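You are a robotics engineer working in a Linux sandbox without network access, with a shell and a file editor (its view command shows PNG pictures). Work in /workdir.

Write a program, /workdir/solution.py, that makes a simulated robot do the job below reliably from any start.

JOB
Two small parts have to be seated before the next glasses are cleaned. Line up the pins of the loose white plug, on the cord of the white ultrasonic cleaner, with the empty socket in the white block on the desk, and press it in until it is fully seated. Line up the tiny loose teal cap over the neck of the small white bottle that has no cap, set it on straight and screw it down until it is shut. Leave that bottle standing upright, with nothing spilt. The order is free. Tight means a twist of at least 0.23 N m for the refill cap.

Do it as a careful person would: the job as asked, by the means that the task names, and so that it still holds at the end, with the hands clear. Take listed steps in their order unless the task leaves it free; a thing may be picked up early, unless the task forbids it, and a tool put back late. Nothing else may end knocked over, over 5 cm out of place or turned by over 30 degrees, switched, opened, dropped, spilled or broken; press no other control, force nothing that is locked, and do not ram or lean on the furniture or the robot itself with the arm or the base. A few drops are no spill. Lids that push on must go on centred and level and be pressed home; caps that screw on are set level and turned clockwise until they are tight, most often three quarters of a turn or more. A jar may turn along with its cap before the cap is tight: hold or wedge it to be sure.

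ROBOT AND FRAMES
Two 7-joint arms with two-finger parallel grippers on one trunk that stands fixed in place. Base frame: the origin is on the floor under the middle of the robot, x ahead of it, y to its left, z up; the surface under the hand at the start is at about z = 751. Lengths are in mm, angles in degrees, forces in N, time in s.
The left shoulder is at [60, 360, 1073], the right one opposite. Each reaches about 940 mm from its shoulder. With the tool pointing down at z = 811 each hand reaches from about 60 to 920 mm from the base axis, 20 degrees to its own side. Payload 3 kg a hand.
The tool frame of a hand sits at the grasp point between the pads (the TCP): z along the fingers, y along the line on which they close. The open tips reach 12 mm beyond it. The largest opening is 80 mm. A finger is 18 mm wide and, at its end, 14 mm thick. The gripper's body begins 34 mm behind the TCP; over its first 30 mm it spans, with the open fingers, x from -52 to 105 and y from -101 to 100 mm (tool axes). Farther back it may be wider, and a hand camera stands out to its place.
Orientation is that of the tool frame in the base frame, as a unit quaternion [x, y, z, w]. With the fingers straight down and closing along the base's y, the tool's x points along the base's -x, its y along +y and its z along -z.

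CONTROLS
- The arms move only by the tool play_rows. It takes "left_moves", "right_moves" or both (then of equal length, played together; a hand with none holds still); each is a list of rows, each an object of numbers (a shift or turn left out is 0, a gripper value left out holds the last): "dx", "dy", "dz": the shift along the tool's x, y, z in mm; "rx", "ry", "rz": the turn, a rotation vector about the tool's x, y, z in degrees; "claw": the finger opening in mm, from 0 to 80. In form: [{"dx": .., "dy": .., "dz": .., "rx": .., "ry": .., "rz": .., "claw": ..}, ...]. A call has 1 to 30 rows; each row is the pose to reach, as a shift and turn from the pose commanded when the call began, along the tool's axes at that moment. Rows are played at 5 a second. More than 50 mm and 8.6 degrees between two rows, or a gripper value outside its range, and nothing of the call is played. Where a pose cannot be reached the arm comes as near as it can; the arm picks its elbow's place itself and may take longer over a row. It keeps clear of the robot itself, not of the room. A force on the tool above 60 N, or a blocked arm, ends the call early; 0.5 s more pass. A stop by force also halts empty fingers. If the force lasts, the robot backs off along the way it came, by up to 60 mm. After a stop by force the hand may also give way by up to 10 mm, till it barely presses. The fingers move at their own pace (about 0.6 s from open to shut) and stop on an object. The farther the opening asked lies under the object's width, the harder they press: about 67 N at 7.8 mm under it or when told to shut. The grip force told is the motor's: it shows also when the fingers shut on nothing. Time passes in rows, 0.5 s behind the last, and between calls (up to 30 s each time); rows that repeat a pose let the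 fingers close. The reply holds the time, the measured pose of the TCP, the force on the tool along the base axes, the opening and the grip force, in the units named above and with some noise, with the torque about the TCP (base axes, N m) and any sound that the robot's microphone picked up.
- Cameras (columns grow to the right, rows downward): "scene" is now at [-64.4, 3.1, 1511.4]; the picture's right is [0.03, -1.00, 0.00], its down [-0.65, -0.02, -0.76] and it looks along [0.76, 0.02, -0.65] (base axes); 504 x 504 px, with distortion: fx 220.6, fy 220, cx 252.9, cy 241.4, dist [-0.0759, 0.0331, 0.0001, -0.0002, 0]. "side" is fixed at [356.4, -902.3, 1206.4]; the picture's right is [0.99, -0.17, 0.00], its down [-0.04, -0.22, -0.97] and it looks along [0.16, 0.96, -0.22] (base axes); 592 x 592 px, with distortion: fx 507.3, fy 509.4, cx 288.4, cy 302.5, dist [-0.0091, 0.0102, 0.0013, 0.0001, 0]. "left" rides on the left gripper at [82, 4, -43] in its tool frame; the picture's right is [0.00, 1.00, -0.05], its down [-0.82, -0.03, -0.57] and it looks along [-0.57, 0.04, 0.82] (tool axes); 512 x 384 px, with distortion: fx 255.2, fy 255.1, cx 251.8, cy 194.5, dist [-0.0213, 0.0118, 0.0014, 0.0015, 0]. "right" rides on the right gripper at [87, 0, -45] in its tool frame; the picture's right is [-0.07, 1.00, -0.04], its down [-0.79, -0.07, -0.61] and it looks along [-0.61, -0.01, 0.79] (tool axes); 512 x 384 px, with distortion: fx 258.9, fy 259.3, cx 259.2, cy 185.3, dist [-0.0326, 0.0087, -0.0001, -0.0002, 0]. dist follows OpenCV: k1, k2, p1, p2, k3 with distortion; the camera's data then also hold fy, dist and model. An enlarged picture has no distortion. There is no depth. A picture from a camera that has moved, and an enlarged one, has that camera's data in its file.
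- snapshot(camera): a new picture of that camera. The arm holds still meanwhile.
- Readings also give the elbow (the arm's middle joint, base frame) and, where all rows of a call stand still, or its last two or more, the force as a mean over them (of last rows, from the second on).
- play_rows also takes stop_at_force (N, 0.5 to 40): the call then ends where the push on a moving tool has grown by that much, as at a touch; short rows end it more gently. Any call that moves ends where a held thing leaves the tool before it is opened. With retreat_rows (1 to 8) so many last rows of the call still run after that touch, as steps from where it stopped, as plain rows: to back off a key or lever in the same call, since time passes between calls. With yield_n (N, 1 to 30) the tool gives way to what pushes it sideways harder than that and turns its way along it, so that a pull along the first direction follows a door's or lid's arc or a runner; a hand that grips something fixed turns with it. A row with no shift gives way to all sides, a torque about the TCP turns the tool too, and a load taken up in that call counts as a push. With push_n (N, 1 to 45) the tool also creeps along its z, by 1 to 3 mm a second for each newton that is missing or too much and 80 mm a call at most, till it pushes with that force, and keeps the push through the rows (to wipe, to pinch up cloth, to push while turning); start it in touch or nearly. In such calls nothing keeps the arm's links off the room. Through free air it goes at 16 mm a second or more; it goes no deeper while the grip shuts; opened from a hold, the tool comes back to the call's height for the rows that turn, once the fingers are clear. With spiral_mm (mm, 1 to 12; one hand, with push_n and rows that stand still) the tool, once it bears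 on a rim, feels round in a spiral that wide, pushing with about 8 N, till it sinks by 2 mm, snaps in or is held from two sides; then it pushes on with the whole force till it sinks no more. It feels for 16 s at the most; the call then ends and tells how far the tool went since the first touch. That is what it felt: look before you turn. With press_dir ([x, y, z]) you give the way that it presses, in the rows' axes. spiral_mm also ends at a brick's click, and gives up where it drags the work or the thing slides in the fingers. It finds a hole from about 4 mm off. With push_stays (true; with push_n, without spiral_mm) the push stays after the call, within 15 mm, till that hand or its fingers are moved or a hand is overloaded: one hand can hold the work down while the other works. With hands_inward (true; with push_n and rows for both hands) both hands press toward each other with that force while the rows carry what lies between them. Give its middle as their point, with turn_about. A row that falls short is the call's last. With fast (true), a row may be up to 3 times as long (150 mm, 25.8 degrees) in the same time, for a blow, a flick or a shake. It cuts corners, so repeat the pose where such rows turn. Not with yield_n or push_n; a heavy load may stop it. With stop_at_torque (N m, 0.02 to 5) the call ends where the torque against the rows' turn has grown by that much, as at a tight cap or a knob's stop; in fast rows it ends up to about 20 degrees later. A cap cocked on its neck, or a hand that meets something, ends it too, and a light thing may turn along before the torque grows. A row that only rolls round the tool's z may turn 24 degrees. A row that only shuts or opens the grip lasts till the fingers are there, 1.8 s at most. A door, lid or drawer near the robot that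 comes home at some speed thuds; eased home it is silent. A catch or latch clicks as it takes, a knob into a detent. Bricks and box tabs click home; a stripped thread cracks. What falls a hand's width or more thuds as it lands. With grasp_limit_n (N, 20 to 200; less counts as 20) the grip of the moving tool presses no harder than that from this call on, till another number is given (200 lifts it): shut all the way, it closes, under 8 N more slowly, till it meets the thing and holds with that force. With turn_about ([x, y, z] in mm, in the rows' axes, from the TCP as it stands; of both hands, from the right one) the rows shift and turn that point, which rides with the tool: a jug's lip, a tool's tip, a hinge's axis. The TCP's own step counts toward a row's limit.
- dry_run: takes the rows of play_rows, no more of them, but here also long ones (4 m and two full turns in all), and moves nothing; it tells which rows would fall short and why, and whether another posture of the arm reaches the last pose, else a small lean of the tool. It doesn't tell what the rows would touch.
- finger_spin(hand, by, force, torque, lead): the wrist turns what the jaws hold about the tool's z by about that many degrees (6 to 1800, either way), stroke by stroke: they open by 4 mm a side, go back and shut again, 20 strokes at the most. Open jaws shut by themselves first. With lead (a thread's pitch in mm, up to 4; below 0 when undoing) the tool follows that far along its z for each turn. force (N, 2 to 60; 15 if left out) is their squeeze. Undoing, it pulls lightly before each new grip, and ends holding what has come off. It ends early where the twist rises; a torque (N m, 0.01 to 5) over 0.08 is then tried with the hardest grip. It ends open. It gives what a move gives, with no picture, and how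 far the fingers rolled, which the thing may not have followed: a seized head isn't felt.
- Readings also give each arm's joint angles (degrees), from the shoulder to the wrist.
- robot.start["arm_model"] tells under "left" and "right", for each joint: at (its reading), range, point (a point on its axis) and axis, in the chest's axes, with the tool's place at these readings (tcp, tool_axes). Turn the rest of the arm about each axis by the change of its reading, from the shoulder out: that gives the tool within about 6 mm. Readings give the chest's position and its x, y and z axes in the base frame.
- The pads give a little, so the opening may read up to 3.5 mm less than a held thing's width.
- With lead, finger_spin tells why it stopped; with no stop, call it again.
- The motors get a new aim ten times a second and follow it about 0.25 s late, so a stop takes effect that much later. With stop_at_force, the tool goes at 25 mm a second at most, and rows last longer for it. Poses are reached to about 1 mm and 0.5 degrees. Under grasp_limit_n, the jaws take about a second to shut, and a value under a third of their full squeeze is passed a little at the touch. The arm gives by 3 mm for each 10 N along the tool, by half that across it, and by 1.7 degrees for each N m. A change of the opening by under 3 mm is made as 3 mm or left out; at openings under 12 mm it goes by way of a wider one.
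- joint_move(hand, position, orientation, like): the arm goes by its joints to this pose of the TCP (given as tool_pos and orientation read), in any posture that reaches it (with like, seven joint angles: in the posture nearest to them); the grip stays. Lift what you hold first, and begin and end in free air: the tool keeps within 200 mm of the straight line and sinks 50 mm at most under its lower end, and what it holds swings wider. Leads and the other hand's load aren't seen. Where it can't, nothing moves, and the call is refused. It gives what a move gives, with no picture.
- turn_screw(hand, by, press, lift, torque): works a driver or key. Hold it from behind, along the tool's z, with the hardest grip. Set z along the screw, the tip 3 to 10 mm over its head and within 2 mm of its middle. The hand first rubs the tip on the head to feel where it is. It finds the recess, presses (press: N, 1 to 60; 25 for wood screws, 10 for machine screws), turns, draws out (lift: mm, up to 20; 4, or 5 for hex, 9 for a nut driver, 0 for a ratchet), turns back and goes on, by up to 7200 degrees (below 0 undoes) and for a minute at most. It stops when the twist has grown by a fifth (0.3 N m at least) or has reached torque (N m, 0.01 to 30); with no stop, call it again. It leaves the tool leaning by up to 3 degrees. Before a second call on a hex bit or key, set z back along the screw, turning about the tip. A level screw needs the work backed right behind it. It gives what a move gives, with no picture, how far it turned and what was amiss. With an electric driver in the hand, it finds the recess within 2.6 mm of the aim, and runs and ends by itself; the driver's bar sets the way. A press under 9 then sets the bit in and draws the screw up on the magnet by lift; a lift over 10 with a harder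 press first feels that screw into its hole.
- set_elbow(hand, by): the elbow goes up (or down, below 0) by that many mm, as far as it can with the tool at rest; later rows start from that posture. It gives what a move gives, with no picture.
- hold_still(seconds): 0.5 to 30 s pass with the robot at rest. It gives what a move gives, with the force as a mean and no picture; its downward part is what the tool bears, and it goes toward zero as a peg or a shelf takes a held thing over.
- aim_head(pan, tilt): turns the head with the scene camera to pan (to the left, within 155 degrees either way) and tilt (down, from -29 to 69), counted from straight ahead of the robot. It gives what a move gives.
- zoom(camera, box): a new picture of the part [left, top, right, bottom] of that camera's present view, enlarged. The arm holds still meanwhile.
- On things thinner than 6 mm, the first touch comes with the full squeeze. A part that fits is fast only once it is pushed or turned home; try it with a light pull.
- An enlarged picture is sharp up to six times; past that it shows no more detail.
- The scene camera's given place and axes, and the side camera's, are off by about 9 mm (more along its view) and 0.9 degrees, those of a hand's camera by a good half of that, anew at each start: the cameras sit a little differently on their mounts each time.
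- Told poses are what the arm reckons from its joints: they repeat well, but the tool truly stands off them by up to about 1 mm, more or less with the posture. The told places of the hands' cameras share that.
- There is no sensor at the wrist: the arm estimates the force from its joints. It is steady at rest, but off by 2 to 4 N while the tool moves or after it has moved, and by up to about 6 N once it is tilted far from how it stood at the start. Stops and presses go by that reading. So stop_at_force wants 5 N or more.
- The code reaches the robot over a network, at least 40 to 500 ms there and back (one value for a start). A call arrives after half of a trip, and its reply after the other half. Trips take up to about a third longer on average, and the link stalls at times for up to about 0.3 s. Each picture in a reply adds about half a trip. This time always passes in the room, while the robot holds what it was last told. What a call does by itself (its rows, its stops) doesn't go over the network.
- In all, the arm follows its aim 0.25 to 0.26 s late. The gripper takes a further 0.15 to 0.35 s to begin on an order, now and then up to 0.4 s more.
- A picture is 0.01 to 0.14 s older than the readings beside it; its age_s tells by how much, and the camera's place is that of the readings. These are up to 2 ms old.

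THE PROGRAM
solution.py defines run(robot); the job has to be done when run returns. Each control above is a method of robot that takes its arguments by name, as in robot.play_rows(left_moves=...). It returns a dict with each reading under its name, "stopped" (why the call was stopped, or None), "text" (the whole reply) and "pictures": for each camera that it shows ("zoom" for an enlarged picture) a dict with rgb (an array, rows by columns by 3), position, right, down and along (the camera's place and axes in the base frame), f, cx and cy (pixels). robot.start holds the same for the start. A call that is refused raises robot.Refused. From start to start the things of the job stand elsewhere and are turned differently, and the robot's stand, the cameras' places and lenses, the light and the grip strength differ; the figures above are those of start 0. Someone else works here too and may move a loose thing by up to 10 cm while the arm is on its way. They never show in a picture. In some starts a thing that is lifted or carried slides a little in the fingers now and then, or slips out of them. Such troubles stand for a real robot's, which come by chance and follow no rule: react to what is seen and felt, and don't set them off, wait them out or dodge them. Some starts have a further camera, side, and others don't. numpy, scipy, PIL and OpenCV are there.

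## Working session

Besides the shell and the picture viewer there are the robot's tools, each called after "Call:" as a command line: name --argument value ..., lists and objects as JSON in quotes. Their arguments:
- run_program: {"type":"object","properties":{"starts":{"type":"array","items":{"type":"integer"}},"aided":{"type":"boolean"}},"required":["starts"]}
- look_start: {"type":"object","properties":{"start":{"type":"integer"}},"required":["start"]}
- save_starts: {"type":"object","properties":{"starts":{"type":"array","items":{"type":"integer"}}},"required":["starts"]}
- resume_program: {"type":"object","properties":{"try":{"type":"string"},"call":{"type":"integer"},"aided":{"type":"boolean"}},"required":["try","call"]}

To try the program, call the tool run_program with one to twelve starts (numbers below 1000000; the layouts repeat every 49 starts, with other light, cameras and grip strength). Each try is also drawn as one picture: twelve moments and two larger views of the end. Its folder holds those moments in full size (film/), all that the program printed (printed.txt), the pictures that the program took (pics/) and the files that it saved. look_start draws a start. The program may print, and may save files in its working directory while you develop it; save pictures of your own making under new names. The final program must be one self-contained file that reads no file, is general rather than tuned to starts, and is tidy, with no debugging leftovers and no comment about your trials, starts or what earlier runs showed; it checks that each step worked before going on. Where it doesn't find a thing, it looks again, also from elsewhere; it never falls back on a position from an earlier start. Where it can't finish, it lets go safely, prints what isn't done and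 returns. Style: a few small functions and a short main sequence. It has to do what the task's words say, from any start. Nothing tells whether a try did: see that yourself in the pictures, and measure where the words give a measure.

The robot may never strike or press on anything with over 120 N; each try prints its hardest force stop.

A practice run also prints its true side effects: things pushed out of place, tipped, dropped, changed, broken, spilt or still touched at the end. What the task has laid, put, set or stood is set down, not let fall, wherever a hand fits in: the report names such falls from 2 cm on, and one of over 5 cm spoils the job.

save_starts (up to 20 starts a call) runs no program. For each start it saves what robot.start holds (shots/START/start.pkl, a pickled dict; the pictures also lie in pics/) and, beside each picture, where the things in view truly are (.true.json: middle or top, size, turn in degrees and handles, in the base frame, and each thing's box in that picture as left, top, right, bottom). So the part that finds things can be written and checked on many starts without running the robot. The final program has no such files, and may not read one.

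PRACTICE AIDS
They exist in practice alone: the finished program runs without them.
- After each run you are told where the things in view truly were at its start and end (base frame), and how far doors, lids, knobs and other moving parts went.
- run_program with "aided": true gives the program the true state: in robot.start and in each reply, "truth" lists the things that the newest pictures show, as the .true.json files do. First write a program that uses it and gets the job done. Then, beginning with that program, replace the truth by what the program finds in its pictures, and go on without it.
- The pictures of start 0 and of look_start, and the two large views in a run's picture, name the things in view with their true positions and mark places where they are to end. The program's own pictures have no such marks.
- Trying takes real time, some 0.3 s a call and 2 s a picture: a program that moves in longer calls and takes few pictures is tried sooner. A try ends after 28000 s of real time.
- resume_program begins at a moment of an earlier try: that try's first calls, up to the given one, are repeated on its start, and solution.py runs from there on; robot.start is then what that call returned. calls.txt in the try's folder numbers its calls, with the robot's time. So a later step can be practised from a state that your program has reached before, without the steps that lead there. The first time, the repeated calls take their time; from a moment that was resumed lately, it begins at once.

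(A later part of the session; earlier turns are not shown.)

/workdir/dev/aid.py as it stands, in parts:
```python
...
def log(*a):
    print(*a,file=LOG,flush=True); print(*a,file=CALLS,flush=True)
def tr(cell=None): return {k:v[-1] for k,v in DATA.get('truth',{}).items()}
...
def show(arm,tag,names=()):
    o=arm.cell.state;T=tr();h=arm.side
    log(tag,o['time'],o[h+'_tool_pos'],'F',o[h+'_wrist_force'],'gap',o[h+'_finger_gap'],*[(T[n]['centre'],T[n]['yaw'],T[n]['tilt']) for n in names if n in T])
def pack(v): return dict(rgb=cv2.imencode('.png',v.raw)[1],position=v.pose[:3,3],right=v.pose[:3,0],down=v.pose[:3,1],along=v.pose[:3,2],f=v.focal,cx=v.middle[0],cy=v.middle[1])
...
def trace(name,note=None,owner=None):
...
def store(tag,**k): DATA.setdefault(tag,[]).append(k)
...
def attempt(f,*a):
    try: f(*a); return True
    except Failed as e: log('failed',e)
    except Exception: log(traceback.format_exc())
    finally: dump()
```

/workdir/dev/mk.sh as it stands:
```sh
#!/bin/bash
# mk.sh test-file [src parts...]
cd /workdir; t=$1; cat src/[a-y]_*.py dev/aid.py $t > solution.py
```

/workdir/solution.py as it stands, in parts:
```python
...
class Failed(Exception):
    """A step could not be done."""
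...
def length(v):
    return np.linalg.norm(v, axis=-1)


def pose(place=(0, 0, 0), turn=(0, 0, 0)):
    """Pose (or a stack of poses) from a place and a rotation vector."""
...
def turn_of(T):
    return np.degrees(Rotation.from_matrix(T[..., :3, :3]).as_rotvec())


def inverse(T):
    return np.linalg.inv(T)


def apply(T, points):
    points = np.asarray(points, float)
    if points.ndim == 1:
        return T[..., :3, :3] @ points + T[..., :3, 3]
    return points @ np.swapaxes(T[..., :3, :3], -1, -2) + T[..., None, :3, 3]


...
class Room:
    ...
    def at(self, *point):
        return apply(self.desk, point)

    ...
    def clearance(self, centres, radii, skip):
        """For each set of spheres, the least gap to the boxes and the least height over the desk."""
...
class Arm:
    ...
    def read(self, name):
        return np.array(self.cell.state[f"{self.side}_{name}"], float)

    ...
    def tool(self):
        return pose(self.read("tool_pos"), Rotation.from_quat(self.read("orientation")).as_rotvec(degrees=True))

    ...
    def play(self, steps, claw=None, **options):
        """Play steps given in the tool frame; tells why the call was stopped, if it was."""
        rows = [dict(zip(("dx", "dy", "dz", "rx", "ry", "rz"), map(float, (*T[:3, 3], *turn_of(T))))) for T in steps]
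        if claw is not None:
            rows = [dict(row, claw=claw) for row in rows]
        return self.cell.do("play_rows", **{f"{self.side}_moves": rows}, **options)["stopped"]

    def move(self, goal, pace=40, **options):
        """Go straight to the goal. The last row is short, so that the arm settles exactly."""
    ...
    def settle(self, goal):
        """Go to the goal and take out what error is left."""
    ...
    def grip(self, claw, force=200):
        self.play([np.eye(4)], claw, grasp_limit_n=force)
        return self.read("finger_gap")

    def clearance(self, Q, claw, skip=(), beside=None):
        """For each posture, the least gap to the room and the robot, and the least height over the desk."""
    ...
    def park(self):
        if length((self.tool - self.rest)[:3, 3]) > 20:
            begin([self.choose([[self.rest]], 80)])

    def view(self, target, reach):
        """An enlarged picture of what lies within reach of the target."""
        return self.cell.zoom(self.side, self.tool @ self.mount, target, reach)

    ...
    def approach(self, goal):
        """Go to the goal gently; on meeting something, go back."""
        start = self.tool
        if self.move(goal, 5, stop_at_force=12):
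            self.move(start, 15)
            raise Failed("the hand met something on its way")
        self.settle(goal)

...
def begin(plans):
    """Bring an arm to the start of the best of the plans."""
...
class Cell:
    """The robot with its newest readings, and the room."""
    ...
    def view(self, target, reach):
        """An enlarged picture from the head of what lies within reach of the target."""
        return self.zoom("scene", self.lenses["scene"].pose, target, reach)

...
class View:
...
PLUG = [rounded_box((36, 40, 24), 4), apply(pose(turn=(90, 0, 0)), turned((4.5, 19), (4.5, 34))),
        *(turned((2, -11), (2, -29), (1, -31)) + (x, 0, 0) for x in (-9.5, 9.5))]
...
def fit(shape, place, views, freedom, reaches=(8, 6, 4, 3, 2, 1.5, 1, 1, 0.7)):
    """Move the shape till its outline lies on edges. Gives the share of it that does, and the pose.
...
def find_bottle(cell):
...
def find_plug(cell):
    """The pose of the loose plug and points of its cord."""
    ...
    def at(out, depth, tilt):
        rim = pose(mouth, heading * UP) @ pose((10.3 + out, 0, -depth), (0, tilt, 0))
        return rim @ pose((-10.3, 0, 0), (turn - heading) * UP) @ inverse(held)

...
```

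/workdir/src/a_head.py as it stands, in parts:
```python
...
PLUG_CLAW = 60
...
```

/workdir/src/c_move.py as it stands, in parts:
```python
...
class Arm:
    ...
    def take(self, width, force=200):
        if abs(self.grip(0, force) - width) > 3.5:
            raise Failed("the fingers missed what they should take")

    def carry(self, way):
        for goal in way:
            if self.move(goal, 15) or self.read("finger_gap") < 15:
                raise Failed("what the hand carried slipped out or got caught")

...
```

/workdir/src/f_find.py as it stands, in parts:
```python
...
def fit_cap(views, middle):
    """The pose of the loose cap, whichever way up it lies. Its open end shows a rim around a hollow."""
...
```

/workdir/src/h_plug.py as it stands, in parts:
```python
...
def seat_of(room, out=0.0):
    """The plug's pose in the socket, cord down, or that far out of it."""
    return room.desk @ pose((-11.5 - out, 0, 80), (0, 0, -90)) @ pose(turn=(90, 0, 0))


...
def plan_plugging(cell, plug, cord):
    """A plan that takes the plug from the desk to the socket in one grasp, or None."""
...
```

View /tmp/m.png

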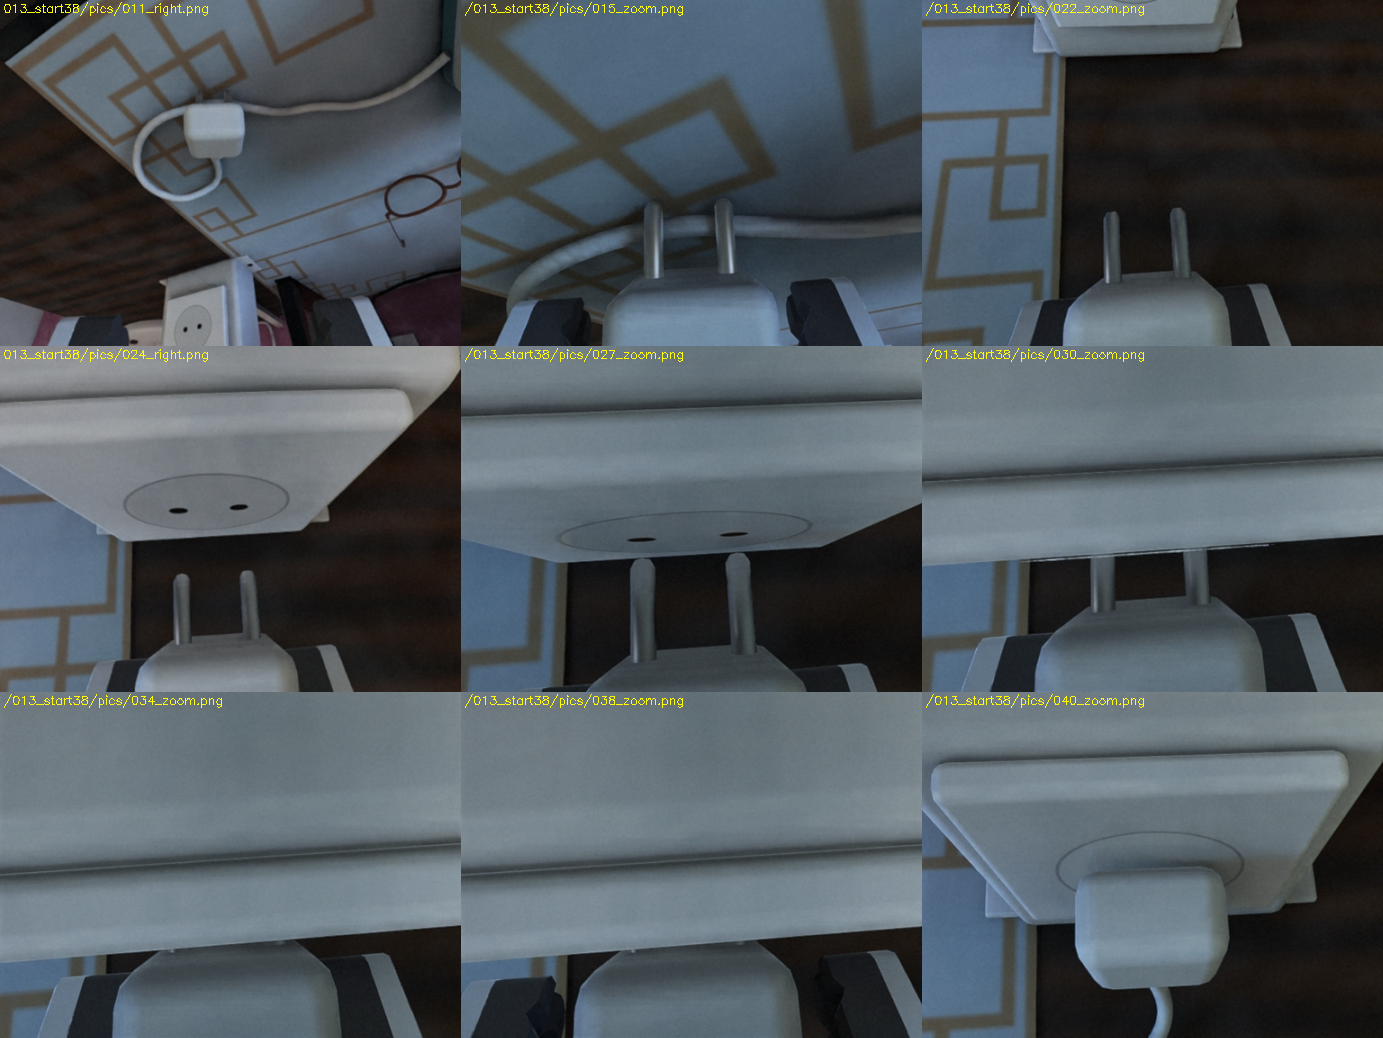

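```bash
cd /workdir && cat > src/i_plugging.py <<'EOF'
def take_plug(plan, plug):
    """Follow the plan as far as its grasp, after a last look that the plug still lies there."""
    _, arm, route, _ = begin([plan])
    arm.grip(PLUG_CLAW)
    share, seen = fit(PLUG, plug, [arm.view(plug[:3, 3], 55)], (2, 2, 2, 2, 2, 2), (5, 4, 3, 2, 1.5, 1.2))
    log('  confirm plug', round(share,2), (seen - plug)[:3, 3], turn_of(inverse(plug) @ seen))
    if share < 0.6 or length((seen - plug)[:3, 3]) > 6:
        raise Failed("the plug is no longer where it was seen")
    arm.approach(route[1])
    arm.take(37)


EOF
cat >> dev/aid.py <<'EOF'
trace('fit_cap',lambda r,v,m:store('fit_cap',views=[pack(x) for x in v],middle=m,r=tuple(r),truth=tr().get('refill cap')) or 'hollow %.2f'%fit_cap.hollow)
for n in ('rearrange_cap','plan_plugging','plan_shifting','take_plug','find_bottle'): trace(n)
PN=['ultrasonic cleaner plug']
EOF
cat > dev/t3.py <<'EOF'
def plugtest(cell):
    room=cell.room
    find_bottle(cell)
    plug,cord=find_plug(cell)
    cell.right.park()
    plan=plan_plugging(cell,plug,cord)
    if not plan: return
    arm=plan.arm; held=inverse(plan.route[-1])@seat_of(room,8); log('held',held[:3,3],turn_of(held))
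    take_plug(plan,plug); show(arm,'taken',PN)
    def pic(tag,target,reach):
        v=arm.view(target,reach); store('ins',tag=tag,view=pack(v),tool=arm.tool,held=held,truth=tr().get(PN[0]),socket=tr().get('socket')) if 0 else DATA.setdefault('ins',[]).append(dict(tag=tag,view=pack(v),tool=arm.tool,held=held,truth=tr().get(PN[0]),socket=tr().get('socket'))); return v
    pic('taken',(arm.tool@held)[:3,3],42)
    for T,q in zip(plan.route[2:-1],plan.postures[2:]):
        arm.carry([T]); log('  q diff',(arm.read('joint angles')-q).round(),arm.read('wrist_force'),arm.clearance(arm.read('joint angles')[None],36),arm.clearance(q[None],36))
    v=pic('ready',(arm.tool@held)[:3,3],42); show(arm,'ready',PN)
    pic('readyw',room.at(-30,0,80),70)
    s,p=fit(PLUG,arm.tool@held,[v],(0.3,3,3,5,0.3,0.3),(5,4,3,2,1.5,1.2,1,1))
    d=inverse(arm.tool@held)@p; log('in hand',round(s,2),d[:3,3],turn_of(d)); held=inverse(arm.tool)@p
    def out(): return apply(inverse(seat_of(room)),(arm.tool@held)[:3,3]).round(1)
    arm.settle(seat_of(room,30)@inverse(held)); pic('near',room.at(-15,0,80),45); show(arm,'near',PN+['socket']); log(out())
    arm.move(seat_of(room,8)@inverse(held),2,stop_at_force=7); show(arm,'touch',PN); log(out())
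    d=(room.desk[:3,0]@arm.tool[:3,:3]).tolist()
    if out()[2]>15:
        arm.play([np.eye(4)]*10,push_n=20,press_dir=d,spiral_mm=5); show(arm,'spiral',PN); log(out())
    if out()[2]<15:
        for f in (15,30,45):
            arm.play([np.eye(4)]*10,push_n=f,press_dir=d); show(arm,'push%d'%f,PN); log(out())
    arm.grip(55); show(arm,'open',PN); log(out())
    arm.move(arm.tool@pose((0,0,-60)),10); pic('back',room.at(-10,0,80),45); show(arm,'back',PN+['socket'])
def run(robot):
    cell=Cell(robot)
    if not attempt(survey,cell): return
    attempt(plugtest,cell)
EOF
dev/mk.sh dev/t3.py && python -c "import ast;ast.parse(open('solution.py').read())"
```

```text
(no output)
```

Call:
run_program --starts '[38,0,3,4]' --aided true

```text
start 38: the program ran to its end; ended at 178 s after 125 calls; force stops 0; side effects: none; picture: runs/030_start38/film.png
truly, at the start (base frame, mm): ultrasonic cleaner plug middle [583.0, 19.0, 764.0], turned 60.0 degrees; socket middle [783.0, -135.0, 823.0], turned -93.0 degrees; refill bottle middle [387.0, 156.0, 795.0], turned -125.0 degrees; keyboard middle [791.0, 190.0, 1032.0], turned -91.0 degrees; cleaner lid middle [615.0, 268.0, 836.0], turned to -0.0 degrees (shut 0.0, open 98.0); cleaner start button middle [551.0, 211.0, 827.0], slid to -0.0 (shut 0.0, open 2.0); ultrasonic cleaner middle [604.0, 268.0, 785.0], turned -93.0 degrees; refill cap middle [565.0, 564.0, 844.0], turned -138.0 degrees; empty refill bottle middle [565.0, 564.0, 796.0], turned -138.0 degrees; computer mouse middle [972.0, 11.0, 1039.0], turned -110.0 degrees; lens brush middle [699.0, 467.0, 751.0], turned -42.0 degrees; ultrasonic cleaner cord middle [612.0, 25.0, 753.0]; reading glasses middle [750.0, 163.0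, 765.0], turned -85.0 degrees; monitor screen middle [924.0, 576.0, 1250.0], turned to -0.0 degrees (shut 0.0, open 15.0)
truly, at the end (base frame, mm): ultrasonic cleaner plug middle [587.0, 8.0, 764.0], turned 72.0 degrees; socket middle [783.0, -135.0, 823.0], turned -93.0 degrees; refill bottle middle [387.0, 156.0, 795.0], turned -125.0 degrees; ultrasonic cleaner cord middle [620.0, 23.0, 753.0]; refill cap middle [402.0, 3.0, 750.0], turned -138.0 degrees; cleaner start button middle [551.0, 211.0, 827.0], slid to -0.0 (shut 0.0, open 2.0); reading glasses middle [750.0, 163.0, 765.0], turned -85.0 degrees; reading glasses left temple middle [836.0, 112.0, 764.0], turned to 0.0 degrees (shut 84.0, open 0.0); cleaner lid middle [615.0, 268.0, 836.0], turned to -0.0 degrees (shut 0.0, open 98.0); ultrasonic cleaner middle [604.0, 268.0, 785.0], turned -93.0 degrees; reading glasses right temple middle [824.0, 230.0, 764.0], turned to 0.0 degrees (shut 88.0, open 0.0); keyboard middle [791.0, 190.0, 1032.0], turned -91.0 degrees; top pedestal drawer middle [464.0, -126.0, 498.0], slid to 0.0 (shut 0.0, open 455.0); computer mouse middle [972.0, 11.0, 1039.0], turned -110.0 degrees
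truly, parts that move: cleaner lid turns from 0 (shut) to 98 (open) degrees: -0 at the start, -0 to -0 on the way, -0 at the end; cleaner start button slides from 0 (shut) to 2 (open) mm: -0 at the start, -0 to -0 on the way, -0 at the end; monitor screen turns from 0 (shut) to 15 (open) degrees: -0 at the start, -0 to -0 on the way, -0 at the end; reading glasses left temple turns from 84 (shut) to 0 (open) degrees: 0 at the start, 0 to 0 on the way, 0 at the end; desk lamp switch slides from 0 (shut) to 2 (open) mm: -0 at the start, -0 to -0 on the way, -0 at the end; reading glasses right temple turns from 88 (shut) to 0 (open) degrees: 0 at the start, 0 to 0 on the way, 0 at the end; top pedestal drawer slides from 0 (shut) to 455 (open) mm: 0 at the start, 0 to 0 on the way, 0 at the end

start 0: the program ran to its end; ended at 123 s after 96 calls; force stops 0; side effects: bath cord is still touched; picture: runs/030_start0/film.png
truly, at the start (base frame, mm): ultrasonic cleaner plug middle [597.0, -12.0, 773.0], turned -139.0 degrees; socket middle [845.0, -198.0, 831.0], turned -86.0 degrees; refill bottle middle [306.0, 183.0, 803.0], turned 168.0 degrees; cleaner lid middle [633.0, 183.0, 845.0], turned to -0.0 degrees (shut 0.0, open 98.0); keyboard middle [834.0, 110.0, 1041.0], turned -95.0 degrees; cleaner start button middle [576.0, 119.0, 835.0], slid to -0.0 (shut 0.0, open 2.0); refill cap middle [555.0, 468.0, 852.0], turned -111.0 degrees; ultrasonic cleaner middle [622.0, 183.0, 794.0], turned -86.0 degrees; ultrasonic cleaner cord middle [656.0, 1.0, 804.0]; refill cap middle [455.0, -96.0, 759.0], turned -89.0 degrees
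truly, at the end (base frame, mm): ultrasonic cleaner plug middle [587.0, 16.0, 773.0], turned -157.0 degrees; socket middle [845.0, -198.0, 831.0], turned -86.0 degrees; refill bottle middle [306.0, 183.0, 803.0], turned 168.0 degrees; ultrasonic cleaner cord middle [649.0, 36.0, 775.0]; cleaner start button middle [575.0, 120.0, 835.0], slid to -0.0 (shut 0.0, open 2.0); refill cap middle [455.0, -96.0, 759.0], turned -89.0 degrees; ultrasonic cleaner middle [622.0, 183.0, 794.0], turned -86.0 degrees; reading glasses middle [771.0, 93.0, 776.0], turned -78.0 degrees; cleaner lid middle [633.0, 184.0, 845.0], turned to -0.0 degrees (shut 0.0, open 98.0); reading glasses left temple middle [873.0, 46.0, 775.0], turned to 0.0 degrees (shut 84.0, open 0.0); reading glasses right temple middle [846.0, 177.0, 775.0], turned to 0.0 degrees (shut 88.0, open 0.0); top pedestal drawer middle [527.0, -225.0, 506.0], slid to 0.0 (shut 0.0, open 455.0); keyboard middle [834.0, 110.0, 1041.0], turned -95.0 degrees; refill cap middle [555.0, 468.0, 852.0], turned -111.0 degrees; measuring jug middle [382.0, 492.0, 824.0], turned -65.0 degrees; lens brush middle [687.0, 353.0, 759.0], turned -26.0 degrees
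truly, parts that move: cleaner lid turns from 0 (shut) to 98 (open) degrees: -0 at the start, -0 to -0 on the way, -0 at the end; cleaner start button slides from 0 (shut) to 2 (open) mm: -0 at the start, -0 to -0 on the way, -0 at the end; reading glasses left temple turns from 84 (shut) to 0 (open) degrees: 0 at the start, 0 to 0 on the way, 0 at the end; desk lamp switch slides from 0 (shut) to 2 (open) mm: -0 at the start, -0 to -0 on the way, -0 at the end; reading glasses right temple turns from 88 (shut) to 0 (open) degrees: 0 at the start, 0 to 0 on the way, 0 at the end; monitor screen turns from 0 (shut) to 15 (open) degrees: -0 at the start, -0 to -0 on the way, -0 at the end; top pedestal drawer slides from 0 (shut) to 455 (open) mm: 0 at the start, 0 to 0 on the way, 0 at the end

start 3: the program ran to its end; ended at 170 s after 134 calls; force stops 0; side effects: none; picture: runs/030_start3/film.png
truly, at the start (base frame, mm): ultrasonic cleaner plug middle [569.0, -2.0, 768.0], turned 23.0 degrees; socket middle [849.0, -127.0, 827.0], turned -88.0 degrees; refill bottle middle [513.0, -113.0, 799.0], turned -179.0 degrees; cleaner start button middle [591.0, 200.0, 831.0], slid to -0.0 (shut 0.0, open 2.0); cleaner lid middle [651.0, 262.0, 840.0], turned to -0.0 degrees (shut 0.0, open 98.0); ultrasonic cleaner middle [640.0, 261.0, 790.0], turned -88.0 degrees; keyboard middle [866.0, 224.0, 1036.0], turned -88.0 degrees; ultrasonic cleaner cord middle [662.0, 7.0, 773.0]; refill cap middle [452.0, -20.0, 755.0], turned -102.0 degrees; reading glasses middle [788.0, 166.0, 771.0], turned -80.0 degrees
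truly, at the end (base frame, mm): ultrasonic cleaner plug middle [833.0, -128.0, 827.0], turned -88.0 degrees; socket middle [849.0, -127.0, 827.0], turned -88.0 degrees; refill bottle middle [513.0, -113.0, 799.0], turned -179.0 degrees; ultrasonic cleaner cord middle [781.0, -33.0, 769.0]; reading glasses left temple middle [885.0, 117.0, 770.0], turned to 0.0 degrees (shut 84.0, open 0.0); desk lamp middle [974.0, -319.0, 975.0], turned -108.0 degrees; reading glasses middle [788.0, 166.0, 771.0], turned -80.0 degrees; desk lamp cord middle [1126.0, -170.0, 783.0]; computer mouse middle [1031.0, 29.0, 1042.0], turned -92.0 degrees; desk lamp switch middle [1027.0, -386.0, 769.0], slid to -0.0 (shut 0.0, open 2.0); desk lamp plug middle [1156.0, -138.0, 909.0], turned -88.0 degrees; cleaner start button middle [614.0, 156.0, 831.0], slid to -0.0 (shut 0.0, open 2.0); cleaner lid middle [671.0, 221.0, 840.0], turned to -0.0 degrees (shut 0.0, open 98.0); refill cap middle [452.0, -20.0, 755.0], turned -102.0 degrees; reading glasses right temple middle [863.0, 245.0, 770.0], turned to 0.0 degrees (shut 88.0, open 0.0); ultrasonic cleaner middle [660.0, 220.0, 790.0], turned -86.0 degrees
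truly, parts that move: cleaner start button slides from 0 (shut) to 2 (open) mm: -0 at the start, -0 to -0 on the way, -0 at the end; cleaner lid turns from 0 (shut) to 98 (open) degrees: -0 at the start, -0 to -0 on the way, -0 at the end; reading glasses left temple turns from 84 (shut) to 0 (open) degrees: 0 at the start, 0 to 0 on the way, 0 at the end; desk lamp switch slides from 0 (shut) to 2 (open) mm: -0 at the start, -0 to -0 on the way, -0 at the end; reading glasses right temple turns from 88 (shut) to 0 (open) degrees: 0 at the start, 0 to 0 on the way, 0 at the end; monitor power button slides from 0 (shut) to 2 (open) mm: -0 at the start, -0 to -0 on the way, -0 at the end; computer power button slides from 0 (shut) to 2 (open) mm: -0 at the start, -0 to -0 on the way, -0 at the end; top pedestal drawer slides from 0 (shut) to 455 (open) mm: 0 at the start, 0 to 0 on the way, 0 at the end

start 4: the program ran to its end; ended at 131 s after 103 calls; force stops 0; side effects: none; picture: runs/030_start4/film.png
truly, at the start (base frame, mm): ultrasonic cleaner plug middle [782.0, -19.0, 765.0], turned 170.0 degrees; socket middle [902.0, -167.0, 824.0], turned -92.0 degrees; refill bottle middle [488.0, 121.0, 796.0], turned 136.0 degrees; cleaner start button middle [667.0, 177.0, 828.0], slid to -0.0 (shut 0.0, open 2.0); cleaner lid middle [731.0, 234.0, 837.0], turned to -0.0 degrees (shut 0.0, open 98.0); ultrasonic cleaner middle [720.0, 235.0, 787.0], turned -92.0 degrees; keyboard middle [930.0, 194.0, 1033.0], turned -86.0 degrees; refill cap middle [525.0, -47.0, 751.0], turned -129.0 degrees; refill cap middle [666.0, 529.0, 845.0], turned -69.0 degrees
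truly, at the end (base frame, mm): ultrasonic cleaner plug middle [767.0, -22.0, 765.0], turned 151.0 degrees; socket middle [902.0, -167.0, 824.0], turned -92.0 degrees; refill bottle middle [488.0, 121.0, 796.0], turned 136.0 degrees; ultrasonic cleaner cord middle [776.0, 17.0, 755.0]; reading glasses middle [862.0, 130.0, 767.0], turned -84.0 degrees; refill cap middle [525.0, -47.0, 751.0], turned -129.0 degrees; cleaner start button middle [667.0, 177.0, 828.0], slid to -0.0 (shut 0.0, open 2.0); reading glasses left temple middle [954.0, 75.0, 767.0], turned to 0.0 degrees (shut 84.0, open 0.0); cleaner lid middle [731.0, 234.0, 837.0], turned to -0.0 degrees (shut 0.0, open 98.0); ultrasonic cleaner middle [720.0, 235.0, 787.0], turned -92.0 degrees; reading glasses right temple middle [941.0, 203.0, 767.0], turned to 0.0 degrees (shut 88.0, open 0.0); top pedestal drawer middle [583.0, -161.0, 499.0], slid to 0.0 (shut 0.0, open 455.0); keyboard middle [930.0, 194.0, 1033.0], turned -86.0 degrees; computer mouse middle [1092.0, -65.0, 1039.0], turned -69.0 degrees; measuring jug middle [529.0, 627.0, 817.0], turned -92.0 degrees; refill cap middle [666.0, 529.0, 845.0], turned -69.0 degrees
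truly, parts that move: cleaner start button slides from 0 (shut) to 2 (open) mm: -0 at the start, -0 to -0 on the way, -0 at the end; cleaner lid turns from 0 (shut) to 98 (open) degrees: -0 at the start, -0 to -0 on the way, -0 at the end; reading glasses left temple turns from 84 (shut) to 0 (open) degrees: 0 at the start, 0 to 0 on the way, 0 at the end; desk lamp switch slides from 0 (shut) to 2 (open) mm: -0 at the start, -0 to -0 on the way, -0 at the end; reading glasses right temple turns from 88 (shut) to 0 (open) degrees: 0 at the start, 0 to 0 on the way, 0 at the end; top pedestal drawer slides from 0 (shut) to 455 (open) mm: 0 at the start, 0 to 0 on the way, 0 at the end; computer power button slides from 0 (shut) to 2 (open) mm: -0 at the start, -0 to -0 on the way, -0 at the end
```

```bash
cd /workdir && for s in 38 0 3 4; do echo == $s; cut -c1-260 runs/030_start$s/log.txt; done
```

```text
== 38
#61 survey  socket [ 782.6 -135.3  823.7] yaw -92.8 [ 2.4  1.5  0.1 -0.5  0.8 -0.3] [ 3.3 -1.3  7.4  0.2  0.4 -0.1] [ 0.2 -1.7 12.   0.  -0.3 -0.2] n=11 (7s)
#63 measure Fit(1.00 [389.5 158.9 743.7] z[0. 0. 1.] h180) bottle scene 
#64 find_bottle [389.51 158.89 743.68] | False  
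#86 fit_plug Fit(0.51 [375.8 154.2 765.2] z[-0.96  0.27  0.01] h-92) 4 
#104 fit_plug Fit(1.20 [586.3  17.2 773.2] z[ 0.41 -0.23  0.88] h-120) 4 
#104 trace_cord arr(256, 3)  
#109 plan_plugging Plan(2.05 left [ 23.  32.  10. 107.  -7.  44.   7.] [ 745.9 -133.5  826.8] z[ 0.9  -0.04 -0.44] h-3)  
held [0. 0. 7.] [-112.84 -112.84   26.05]
  confirm plug 0.96 [ 0.18 -0.38 -0.8 ] [-0.08 -0.36 -0.39]
#122 take_plug   
taken 175.0 [586.6, 16.6, 780.7] F [1.3, -1.0, 2.6] gap 36.0 ([583.0, 19.0, 764.0], 60.0, 28)
  q diff [ 0.  0. -0. -0. -0.  0.  0.] [ 1.   0.2 -1.4] (array([46.43]), array([63.95])) (array([47.13]), array([65.14]))
   #125 play_ l 178.4 [585.8, -35.4, 833.5] F [0.7, 0.6, -0.4] Tz 0.05 0.16 gap 0.0 24.8 [ 28.  38.  10. 100.  -8.  44.  11.]  ['stopped in row 6 (left hand): the held thing left the tool; the commanded pose is now the measured one']
failed what the hand carried slipped out or got caught
== 0
#55 survey  socket [ 844.9 -198.7  831.4] yaw -86.2 [  0.7  -0.8 -13.7   0.3   0.4   0.5] [  0.3  -3.2 -11.7   0.    0.4  -0.3] [ 2.2 -3.7 -2.1  0.5  0.1  0.2] n=10 (6s)
#57 measure Fit(0.74 [310.4 176.3 751.4] z[0. 0. 1.] h180) bottle scene 
#58 find_bottle [310.35 176.35 751.39] | False  
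#77 fit_plug Fit(1.12 [599.4 -14.7 782.8] z[ 0.21 -0.22  0.95] h41) 4 
#77 trace_cord arr(489, 3)  
#82 plan_plugging Plan(0.16 right [ 37.  53. -32.  91.  79.  92.  36.] [ 809.2 -201.1  836.1] z[ 0.74  0.05 -0.67] h-176)  
held [0. 0. 7.] [-102.8   102.8   -39.46]
  confirm plug 0.92 [ 0.12 -0.49  0.93] [-0.39  1.2  -0.31]
#96 take_plug FAILED the fingers missed what they should take
failed the fingers missed what they should take
== 3
#61 survey  socket [ 849.3 -127.7  827.5] yaw -88.3 [ 1.2 -2.  -7.8  0.7  0.3  1.1] [ -2.2  -4.2 -14.2   0.1   0.1   0.1] [ 0.6  1.8 -7.3  0.1 -0.2 -0.3] n=11 (6s)
#63 measure Fit(0.95 [ 513.9 -113.6  747.5] z[0. 0. 1.] h180) bottle scene 
#64 find_bottle [ 513.88 -113.56  747.47] | False  
#81 fit_plug Fit(0.49 [ 494.9 -114.2  774.4] z[-0.67  0.17  0.72] h-93) 4 
#97 fit_plug Fit(1.20 [570.9  -6.  777. ] z[ 0.16 -0.38  0.91] h-157) 4 
#97 trace_cord arr(629, 3)  
#102 plan_plugging Plan(2.51 left [ 19.  27.  15. 119.  -4.  27. -31.] [ 813.  -128.7  831.4] z[ 0.83  0.02 -0.56] h2)  
held [ 0. -0.  7.] [-107.91 -107.91   32.99]
  confirm plug 0.86 [ 0.16 -0.06  0.34] [0.8  0.11 0.26]
#114 take_plug   
taken 142.7 [569.9, -5.1, 783.6] F [0.3, 0.9, 2.3] gap 36.1 ([569.0, -2.0, 768.0], 23.0, 25)
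  q diff [ 0. -0. -0. -0.  0.  0. -0.] [ 0.5  1.6 -0.3] (array([44.53]), array([65.67])) (array([45.14]), array([65.08]))
  q diff [ 0. -0. -0.  0.  0.  0. -0.] [-1.   1.2  0.8] (array([43.32]), array([98.02])) (array([43.25]), array([98.65]))
  q diff [-0.  0.  0. -0.  0.  0.  0.] [-1.9  0.6  1. ] (array([51.8]), array([86.08])) (array([51.79]), array([86.54]))
  q diff [-1. -0.  2.  0. -1.  1. -0.] [-0.9  0.3  1.8] (array([27.95]), array([71.83])) (array([28.32]), array([70.69]))
  q diff [-1. -0.  2.  0. -2.  1.  0.] [-2.4  1.1  0.6] (array([51.88]), array([65.08])) (array([51.03]), array([64.61]))
ready 153.9 [770.2, -130.4, 832.1] F [-2.4, 1.1, 0.6] gap 36.1 ([785.0, -130.0, 828.0], -88.0, 91)
in hand 0.96 [0.44 1.2  0.52] [-0.65  0.26 -0.19]
near 159.0 [790.6, -128.5, 829.8] F [-3.5, 0.7, -0.5] gap 36.1 ([806.0, -128.0, 826.0], -88.0, 91) ([849.0, -127.0, 827.0], -88.0, 90)
[-0.4 -0.3 30.8]
touch 162.3 [809.3, -128.5, 830.3] F [3.6, -1.1, -2.1] gap 36.1 ([824.0, -128.0, 827.0], -88.0, 91)
[ 0.1  0.2 12.1]
push15 164.9 [815.8, -128.6, 830.9] F [-12.7, 6.5, 1.4] gap 36.1 ([831.0, -128.0, 827.0], -88.0, 90)
[0.4 0.8 5.7]
   #130 play_ l 165.7 [818.0, -129.1, 830.7] F [-23.1, 14.6, 2.9] Tz 0.47 0.07 gap 36.1 41.6 [ 36.  87.  -1.  26. -62.  34. -99.] {'push_n': 30} ['left hand out of reach, approached as far as the arm can: row 1 (row 1: the arm is stretched; short by 0.0 mm and
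push30 165.7 [818.0, -129.1, 830.7] F [-23.1, 14.6, 2.9] gap 36.1 ([833.0, -128.0, 827.0], -88.0, 90)
[0.9 0.6 3.5]
   #131 play_ l 166.4 [818.2, -129.0, 830.8] F [-24.4, 12.4, 3.6] Tz 0.46 0.07 gap 36.1 42.2 [  36.   88.   -1.   23.  -60.   34. -100.] {'push_n': 45} ['left hand out of reach, approached as far as the arm can: row 1 (row 1: the arm is stretched; short by 0.0
push45 166.4 [818.2, -129.0, 830.8] F [-24.4, 12.4, 3.6] gap 36.1 ([833.0, -128.0, 827.0], -88.0, 90)
[0.8 0.7 3.3]
open 168.9 [818.3, -129.0, 830.9] F [-1.4, 0.1, 0.0] gap 54.9 ([833.0, -128.0, 827.0], -88.0, 90)
[0.8 0.7 3.2]
   #133 play_ l 170.0 [808.5, -130.3, 838.5] F [-1.3, 0.1, 1.3] Tz 0.29 0.05 gap 54.9 0.1 [  38.   99.  -22.    7.  -32.   38. -110.]  ['left hand out of reach, approached as far as the arm can: row 3 (row 3: joint 2, 4 at its end (1 is at the shoulder); short
back 170.0 [808.5, -130.3, 838.5] F [-1.3, 0.1, 1.3] gap 54.9 ([833.0, -128.0, 827.0], -88.0, 90) ([849.0, -127.0, 827.0], -88.0, 90)
== 4
#55 survey  socket [ 901.7 -167.4  823.8] yaw -92.2 [ 2.4  0.3 16.4 -0.2  0.5  0.2] [ 1.1 -0.6  1.4 -0.2  0.1 -0.1] [1.1 2.  1.8 0.1 0.2 0.1] n=10 (6s)
#57 measure Fit(1.00 [486.5 128.2 743.8] z[0. 0. 1.] h180) bottle scene 
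#58 find_bottle [486.47 128.24 743.78] | False  
#81 fit_plug Fit(1.16 [782.5 -14.2 772.9] z[0.07 0.47 0.88] h-10) 4 
#81 trace_cord arr(452, 3)  
#87 plan_plugging Plan(-0.20 right [  4.  50.  22.  89.  13.  23. -61.] [ 867.5 -166.1  829.7] z[ 0.53 -0.02 -0.85] h-2)  
held [0. 0. 7.] [-92.1  -92.1   51.05]
  confirm plug 0.79 [-0.54 -0.56  0.55] [-0.51 -0.38 -0.12]
#100 take_plug   
taken 128.4 [781.2, -17.5, 779.7] F [1.4, 1.1, 3.5] gap 37.1 ([781.0, -19.0, 765.0], 159.0, 29)
  q diff [-0.  0.  1.  0. -1. -0.  0.] [ 1.1 -0.3  2.7] (array([20.44]), array([32.42])) (array([19.14]), array([33.35]))
   #103 play_ r 130.9 [739.6, -45.6, 817.5] F [2.3, -0.3, 2.2] Tz 0.1 0.22 gap 0.0 16.1 [  3.  50.  24.  94.  13.  17. -61.]  ['stopped in row 4 (right hand): the held thing left the tool; the commanded pose is now the measured one']
failed what the hand carried slipped out or got caught
```

View /workdir/runs/030_start3/film.png

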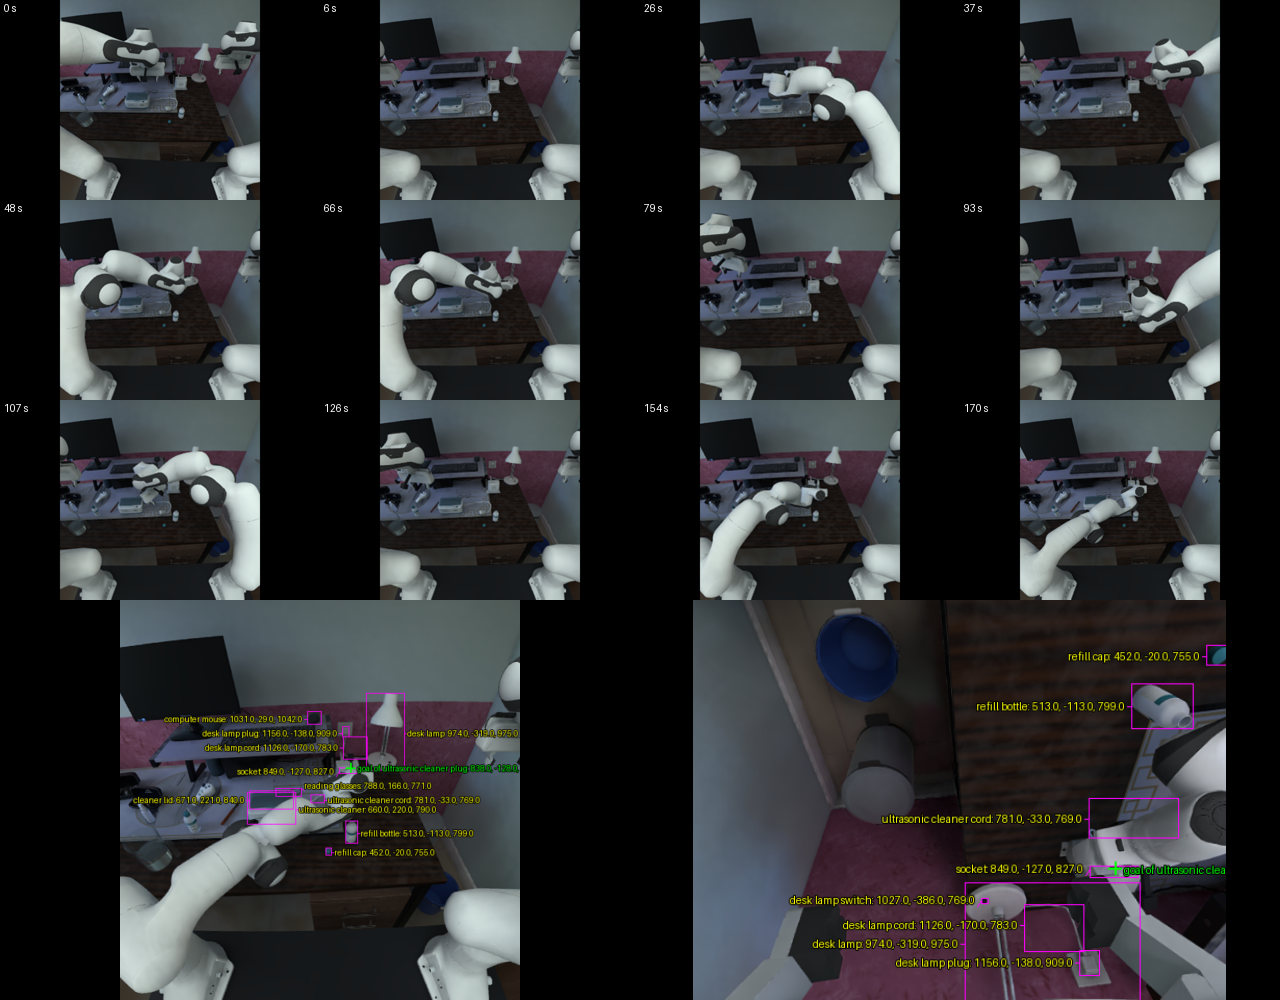

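```bash
cd /workdir && grep -n "left the tool" -B4 runs/029_start134/long.txt runs/029_start144/long.txt | cut -c1-220; tail -30 runs/030_start3/long.txt | cut -c1-420; ls runs/030_start3/film runs/030_start0/pics | tail -32
```

```text
runs/029_start134/long.txt-64-   #59 play_ r 87.5 [564.7, -131.7, 764.1] F [-0.2, -0.4, 1.5] Tz 0.16 0.24 gap 50.0 0.2 [ 17.  33.   7. 124. -10.  23.  -9.] {'stop_at_force': 12} 
runs/029_start134/long.txt-65-   #60 play_ r 88.3 [564.8, -131.9, 763.9] F [-0.1, -0.5, 1.4] Tz 0.16 0.23 gap 50.0 0.1 [ 17.  33.   7. 124. -10.  23.  -9.]  
runs/029_start134/long.txt-66-   #61 play_ r 89.6 [564.7, -131.5, 763.5] F [0.0, 0.5, 0.9] Tz 0.16 0.05 gap 50.0 0.1 [ 16.  33.   7. 124. -10.  23.  -9.]  
runs/029_start134/long.txt-67-   #62 play_ r 91.3 [564.7, -131.5, 763.6] F [0.0, 0.5, 1.1] Tz 0.16 0.04 gap 24.2 27.6 [ 16.  33.   7. 124. -10.  23.  -9.]  
runs/029_start134/long.txt:68:   #63 play_ r 93.0 [564.7, -131.3, 861.5] F [-1.3, 0.1, -0.7] Tz 0.21 0.11 gap 0.0 20.8 [ 14.  20.  10. 127.  -6.  34. -12.]  ['stopped in row 6 (right hand): the held thing left the tool; 
--
runs/029_start144/long.txt-72-   #67 play_ l 95.8 [522.4, 16.4, 763.8] F [-0.4, 1.1, 1.7] Tz -0.34 0.1 gap 50.0 0.2 [ 24.  36.  12. 119. -15.  26. -13.]  
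runs/029_start144/long.txt-73-   #68 play_ l 97.0 [522.7, 16.3, 765.2] F [-0.3, 1.0, 1.9] Tz -0.21 0.08 gap 50.0 0.0 [ 24.  36.  12. 119. -15.  26. -13.]  
runs/029_start144/long.txt-74-   #69 play_ l 98.3 [521.5, 16.9, 763.9] F [-0.4, 0.8, 1.8] Tz -0.26 0.08 gap 50.0 0.0 [ 24.  36.  12. 119. -15.  26. -13.]  
runs/029_start144/long.txt-75-   #70 play_ l 100.2 [521.5, 16.9, 764.7] F [-0.2, 0.5, 1.2] Tz -0.12 0.09 gap 24.5 37.0 [ 24.  36.  11. 120. -16.  26. -12.]  
runs/029_start144/long.txt:76:   #71 play_ l 102.1 [523.2, 16.7, 879.6] F [-1.8, 0.7, 0.7] Tz -0.18 0.06 gap 0.0 27.8 [ 20.  22.  16. 122. -10.  38. -17.]  ['stopped in row 7 (left hand): the held thing left the tool; th
  q diff [-1. -0.  2.  0. -2.  1.  0.] [-2.4  1.1  0.6] (array([51.88]), array([65.08])) (array([51.03]), array([64.61]))
   #121 zoom left
ready 153.9 [770.2, -130.4, 832.1] F [-2.4, 1.1, 0.6] gap 36.1 ([785.0, -130.0, 828.0], -88.0, 91)
   #122 zoom left
in hand 0.96 [0.44 1.2  0.52] [-0.65  0.26 -0.19]
   #123 play_ l 155.5 [792.2, -128.4, 829.4] F [-2.3, 2.1, 0.4] Tz 0.27 0.13 gap 36.1 42.0 [ 39.  73.  -7.  50. -71.  29. -83.]  
   #124 play_ l 156.7 [791.0, -128.9, 830.1] F [-2.2, 2.4, -1.8] Tz 0.29 0.14 gap 36.1 42.3 [ 39.  72.  -7.  51. -71.  28. -81.]  
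   #125 play_ l 157.8 [792.0, -129.2, 830.2] F [-3.8, 2.5, -0.1] Tz 0.16 0.16 gap 36.1 42.2 [ 39.  72.  -7.  50. -71.  28. -82.]  
   #126 play_ l 159.0 [790.6, -128.5, 829.8] F [-3.5, 0.7, -0.5] Tz 0.21 0.16 gap 36.1 41.9 [ 39.  72.  -7.  51. -71.  28. -81.]  
   #127 zoom left
near 159.0 [790.6, -128.5, 829.8] F [-3.5, 0.7, -0.5] gap 36.1 ([806.0, -128.0, 826.0], -88.0, 91) ([849.0, -127.0, 827.0], -88.0, 90)
[-0.4 -0.3 30.8]
   #128 play_ l 162.3 [809.3, -128.5, 830.3] F [3.6, -1.1, -2.1] Tz 0.3 0.11 gap 36.1 42.1 [ 37.  78.  -4.  40. -67.  30. -89.] {'stop_at_force': 7} ["stopped in row 13 (left hand): the force on the tool changed by as much as was asked; the commanded pose now lies on the row's line, as far along as the tool got"]
touch 162.3 [809.3, -128.5, 830.3] F [3.6, -1.1, -2.1] gap 36.1 ([824.0, -128.0, 827.0], -88.0, 91)
[ 0.1  0.2 12.1]
   #129 play_ l 164.9 [815.8, -128.6, 830.9] F [-12.7, 6.5, 1.4] Tz 0.52 0.08 gap 36.1 41.7 [ 36.  83.  -2.  33. -64.  32. -95.] {'push_n': 15} 
push15 164.9 [815.8, -128.6, 830.9] F [-12.7, 6.5, 1.4] gap 36.1 ([831.0, -128.0, 827.0], -88.0, 90)
[0.4 0.8 5.7]
   #130 play_ l 165.7 [818.0, -129.1, 830.7] F [-23.1, 14.6, 2.9] Tz 0.47 0.07 gap 36.1 41.6 [ 36.  87.  -1.  26. -62.  34. -99.] {'push_n': 30} ['left hand out of reach, approached as far as the arm can: row 1 (row 1: the arm is stretched; short by 0.0 mm and 0.0 degrees)']
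push30 165.7 [818.0, -129.1, 830.7] F [-23.1, 14.6, 2.9] gap 36.1 ([833.0, -128.0, 827.0], -88.0, 90)
[0.9 0.6 3.5]
   #131 play_ l 166.4 [818.2, -129.0, 830.8] F [-24.4, 12.4, 3.6] Tz 0.46 0.07 gap 36.1 42.2 [  36.   88.   -1.   23.  -60.   34. -100.] {'push_n': 45} ['left hand out of reach, approached as far as the arm can: row 1 (row 1: the arm is stretched; short by 0.0 mm and 0.0 degrees)']
push45 166.4 [818.2, -129.0, 830.8] F [-24.4, 12.4, 3.6] gap 36.1 ([833.0, -128.0, 827.0], -88.0, 90)
[0.8 0.7 3.3]
   #132 play_ l 168.9 [818.3, -129.0, 830.9] F [-1.4, 0.1, 0.0] Tz 0.16 0.1 gap 54.9 0.0 [  36.   90.    0.   20.  -60.   36. -102.]  
open 168.9 [818.3, -129.0, 830.9] F [-1.4, 0.1, 0.0] gap 54.9 ([833.0, -128.0, 827.0], -88.0, 90)
[0.8 0.7 3.2]
   #133 play_ l 170.0 [808.5, -130.3, 838.5] F [-1.3, 0.1, 1.3] Tz 0.29 0.05 gap 54.9 0.1 [  38.   99.  -22.    7.  -32.   38. -110.]  ['left hand out of reach, approached as far as the arm can: row 3 (row 3: joint 2, 4 at its end (1 is at the shoulder); short by 10.0 mm and 0.0 degrees)']
   #134 zoom left
back 170.0 [808.5, -130.3, 838.5] F [-1.3, 0.1, 1.3] gap 54.9 ([833.0, -128.0, 827.0], -88.0, 90) ([849.0, -127.0, 827.0], -88.0, 90)
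077_zoom.json
077_zoom.png
078_zoom.json
078_zoom.png
082_zoom.json
082_zoom.png
083_zoom.json
083_zoom.png
086_zoom.json
086_zoom.png
087_zoom.json
087_zoom.png
091_zoom.json
091_zoom.png
092_zoom.json
092_zoom.png
108_zoom.json
108_zoom.png

runs/030_start3/film:
00_0s.png
01_6s.png
02_26s.png
03_37s.png
04_48s.png
05_66s.png
06_79s.png
07_93s.png
08_107s.png
09_126s.png
10_154s.png
11_170s.png
```

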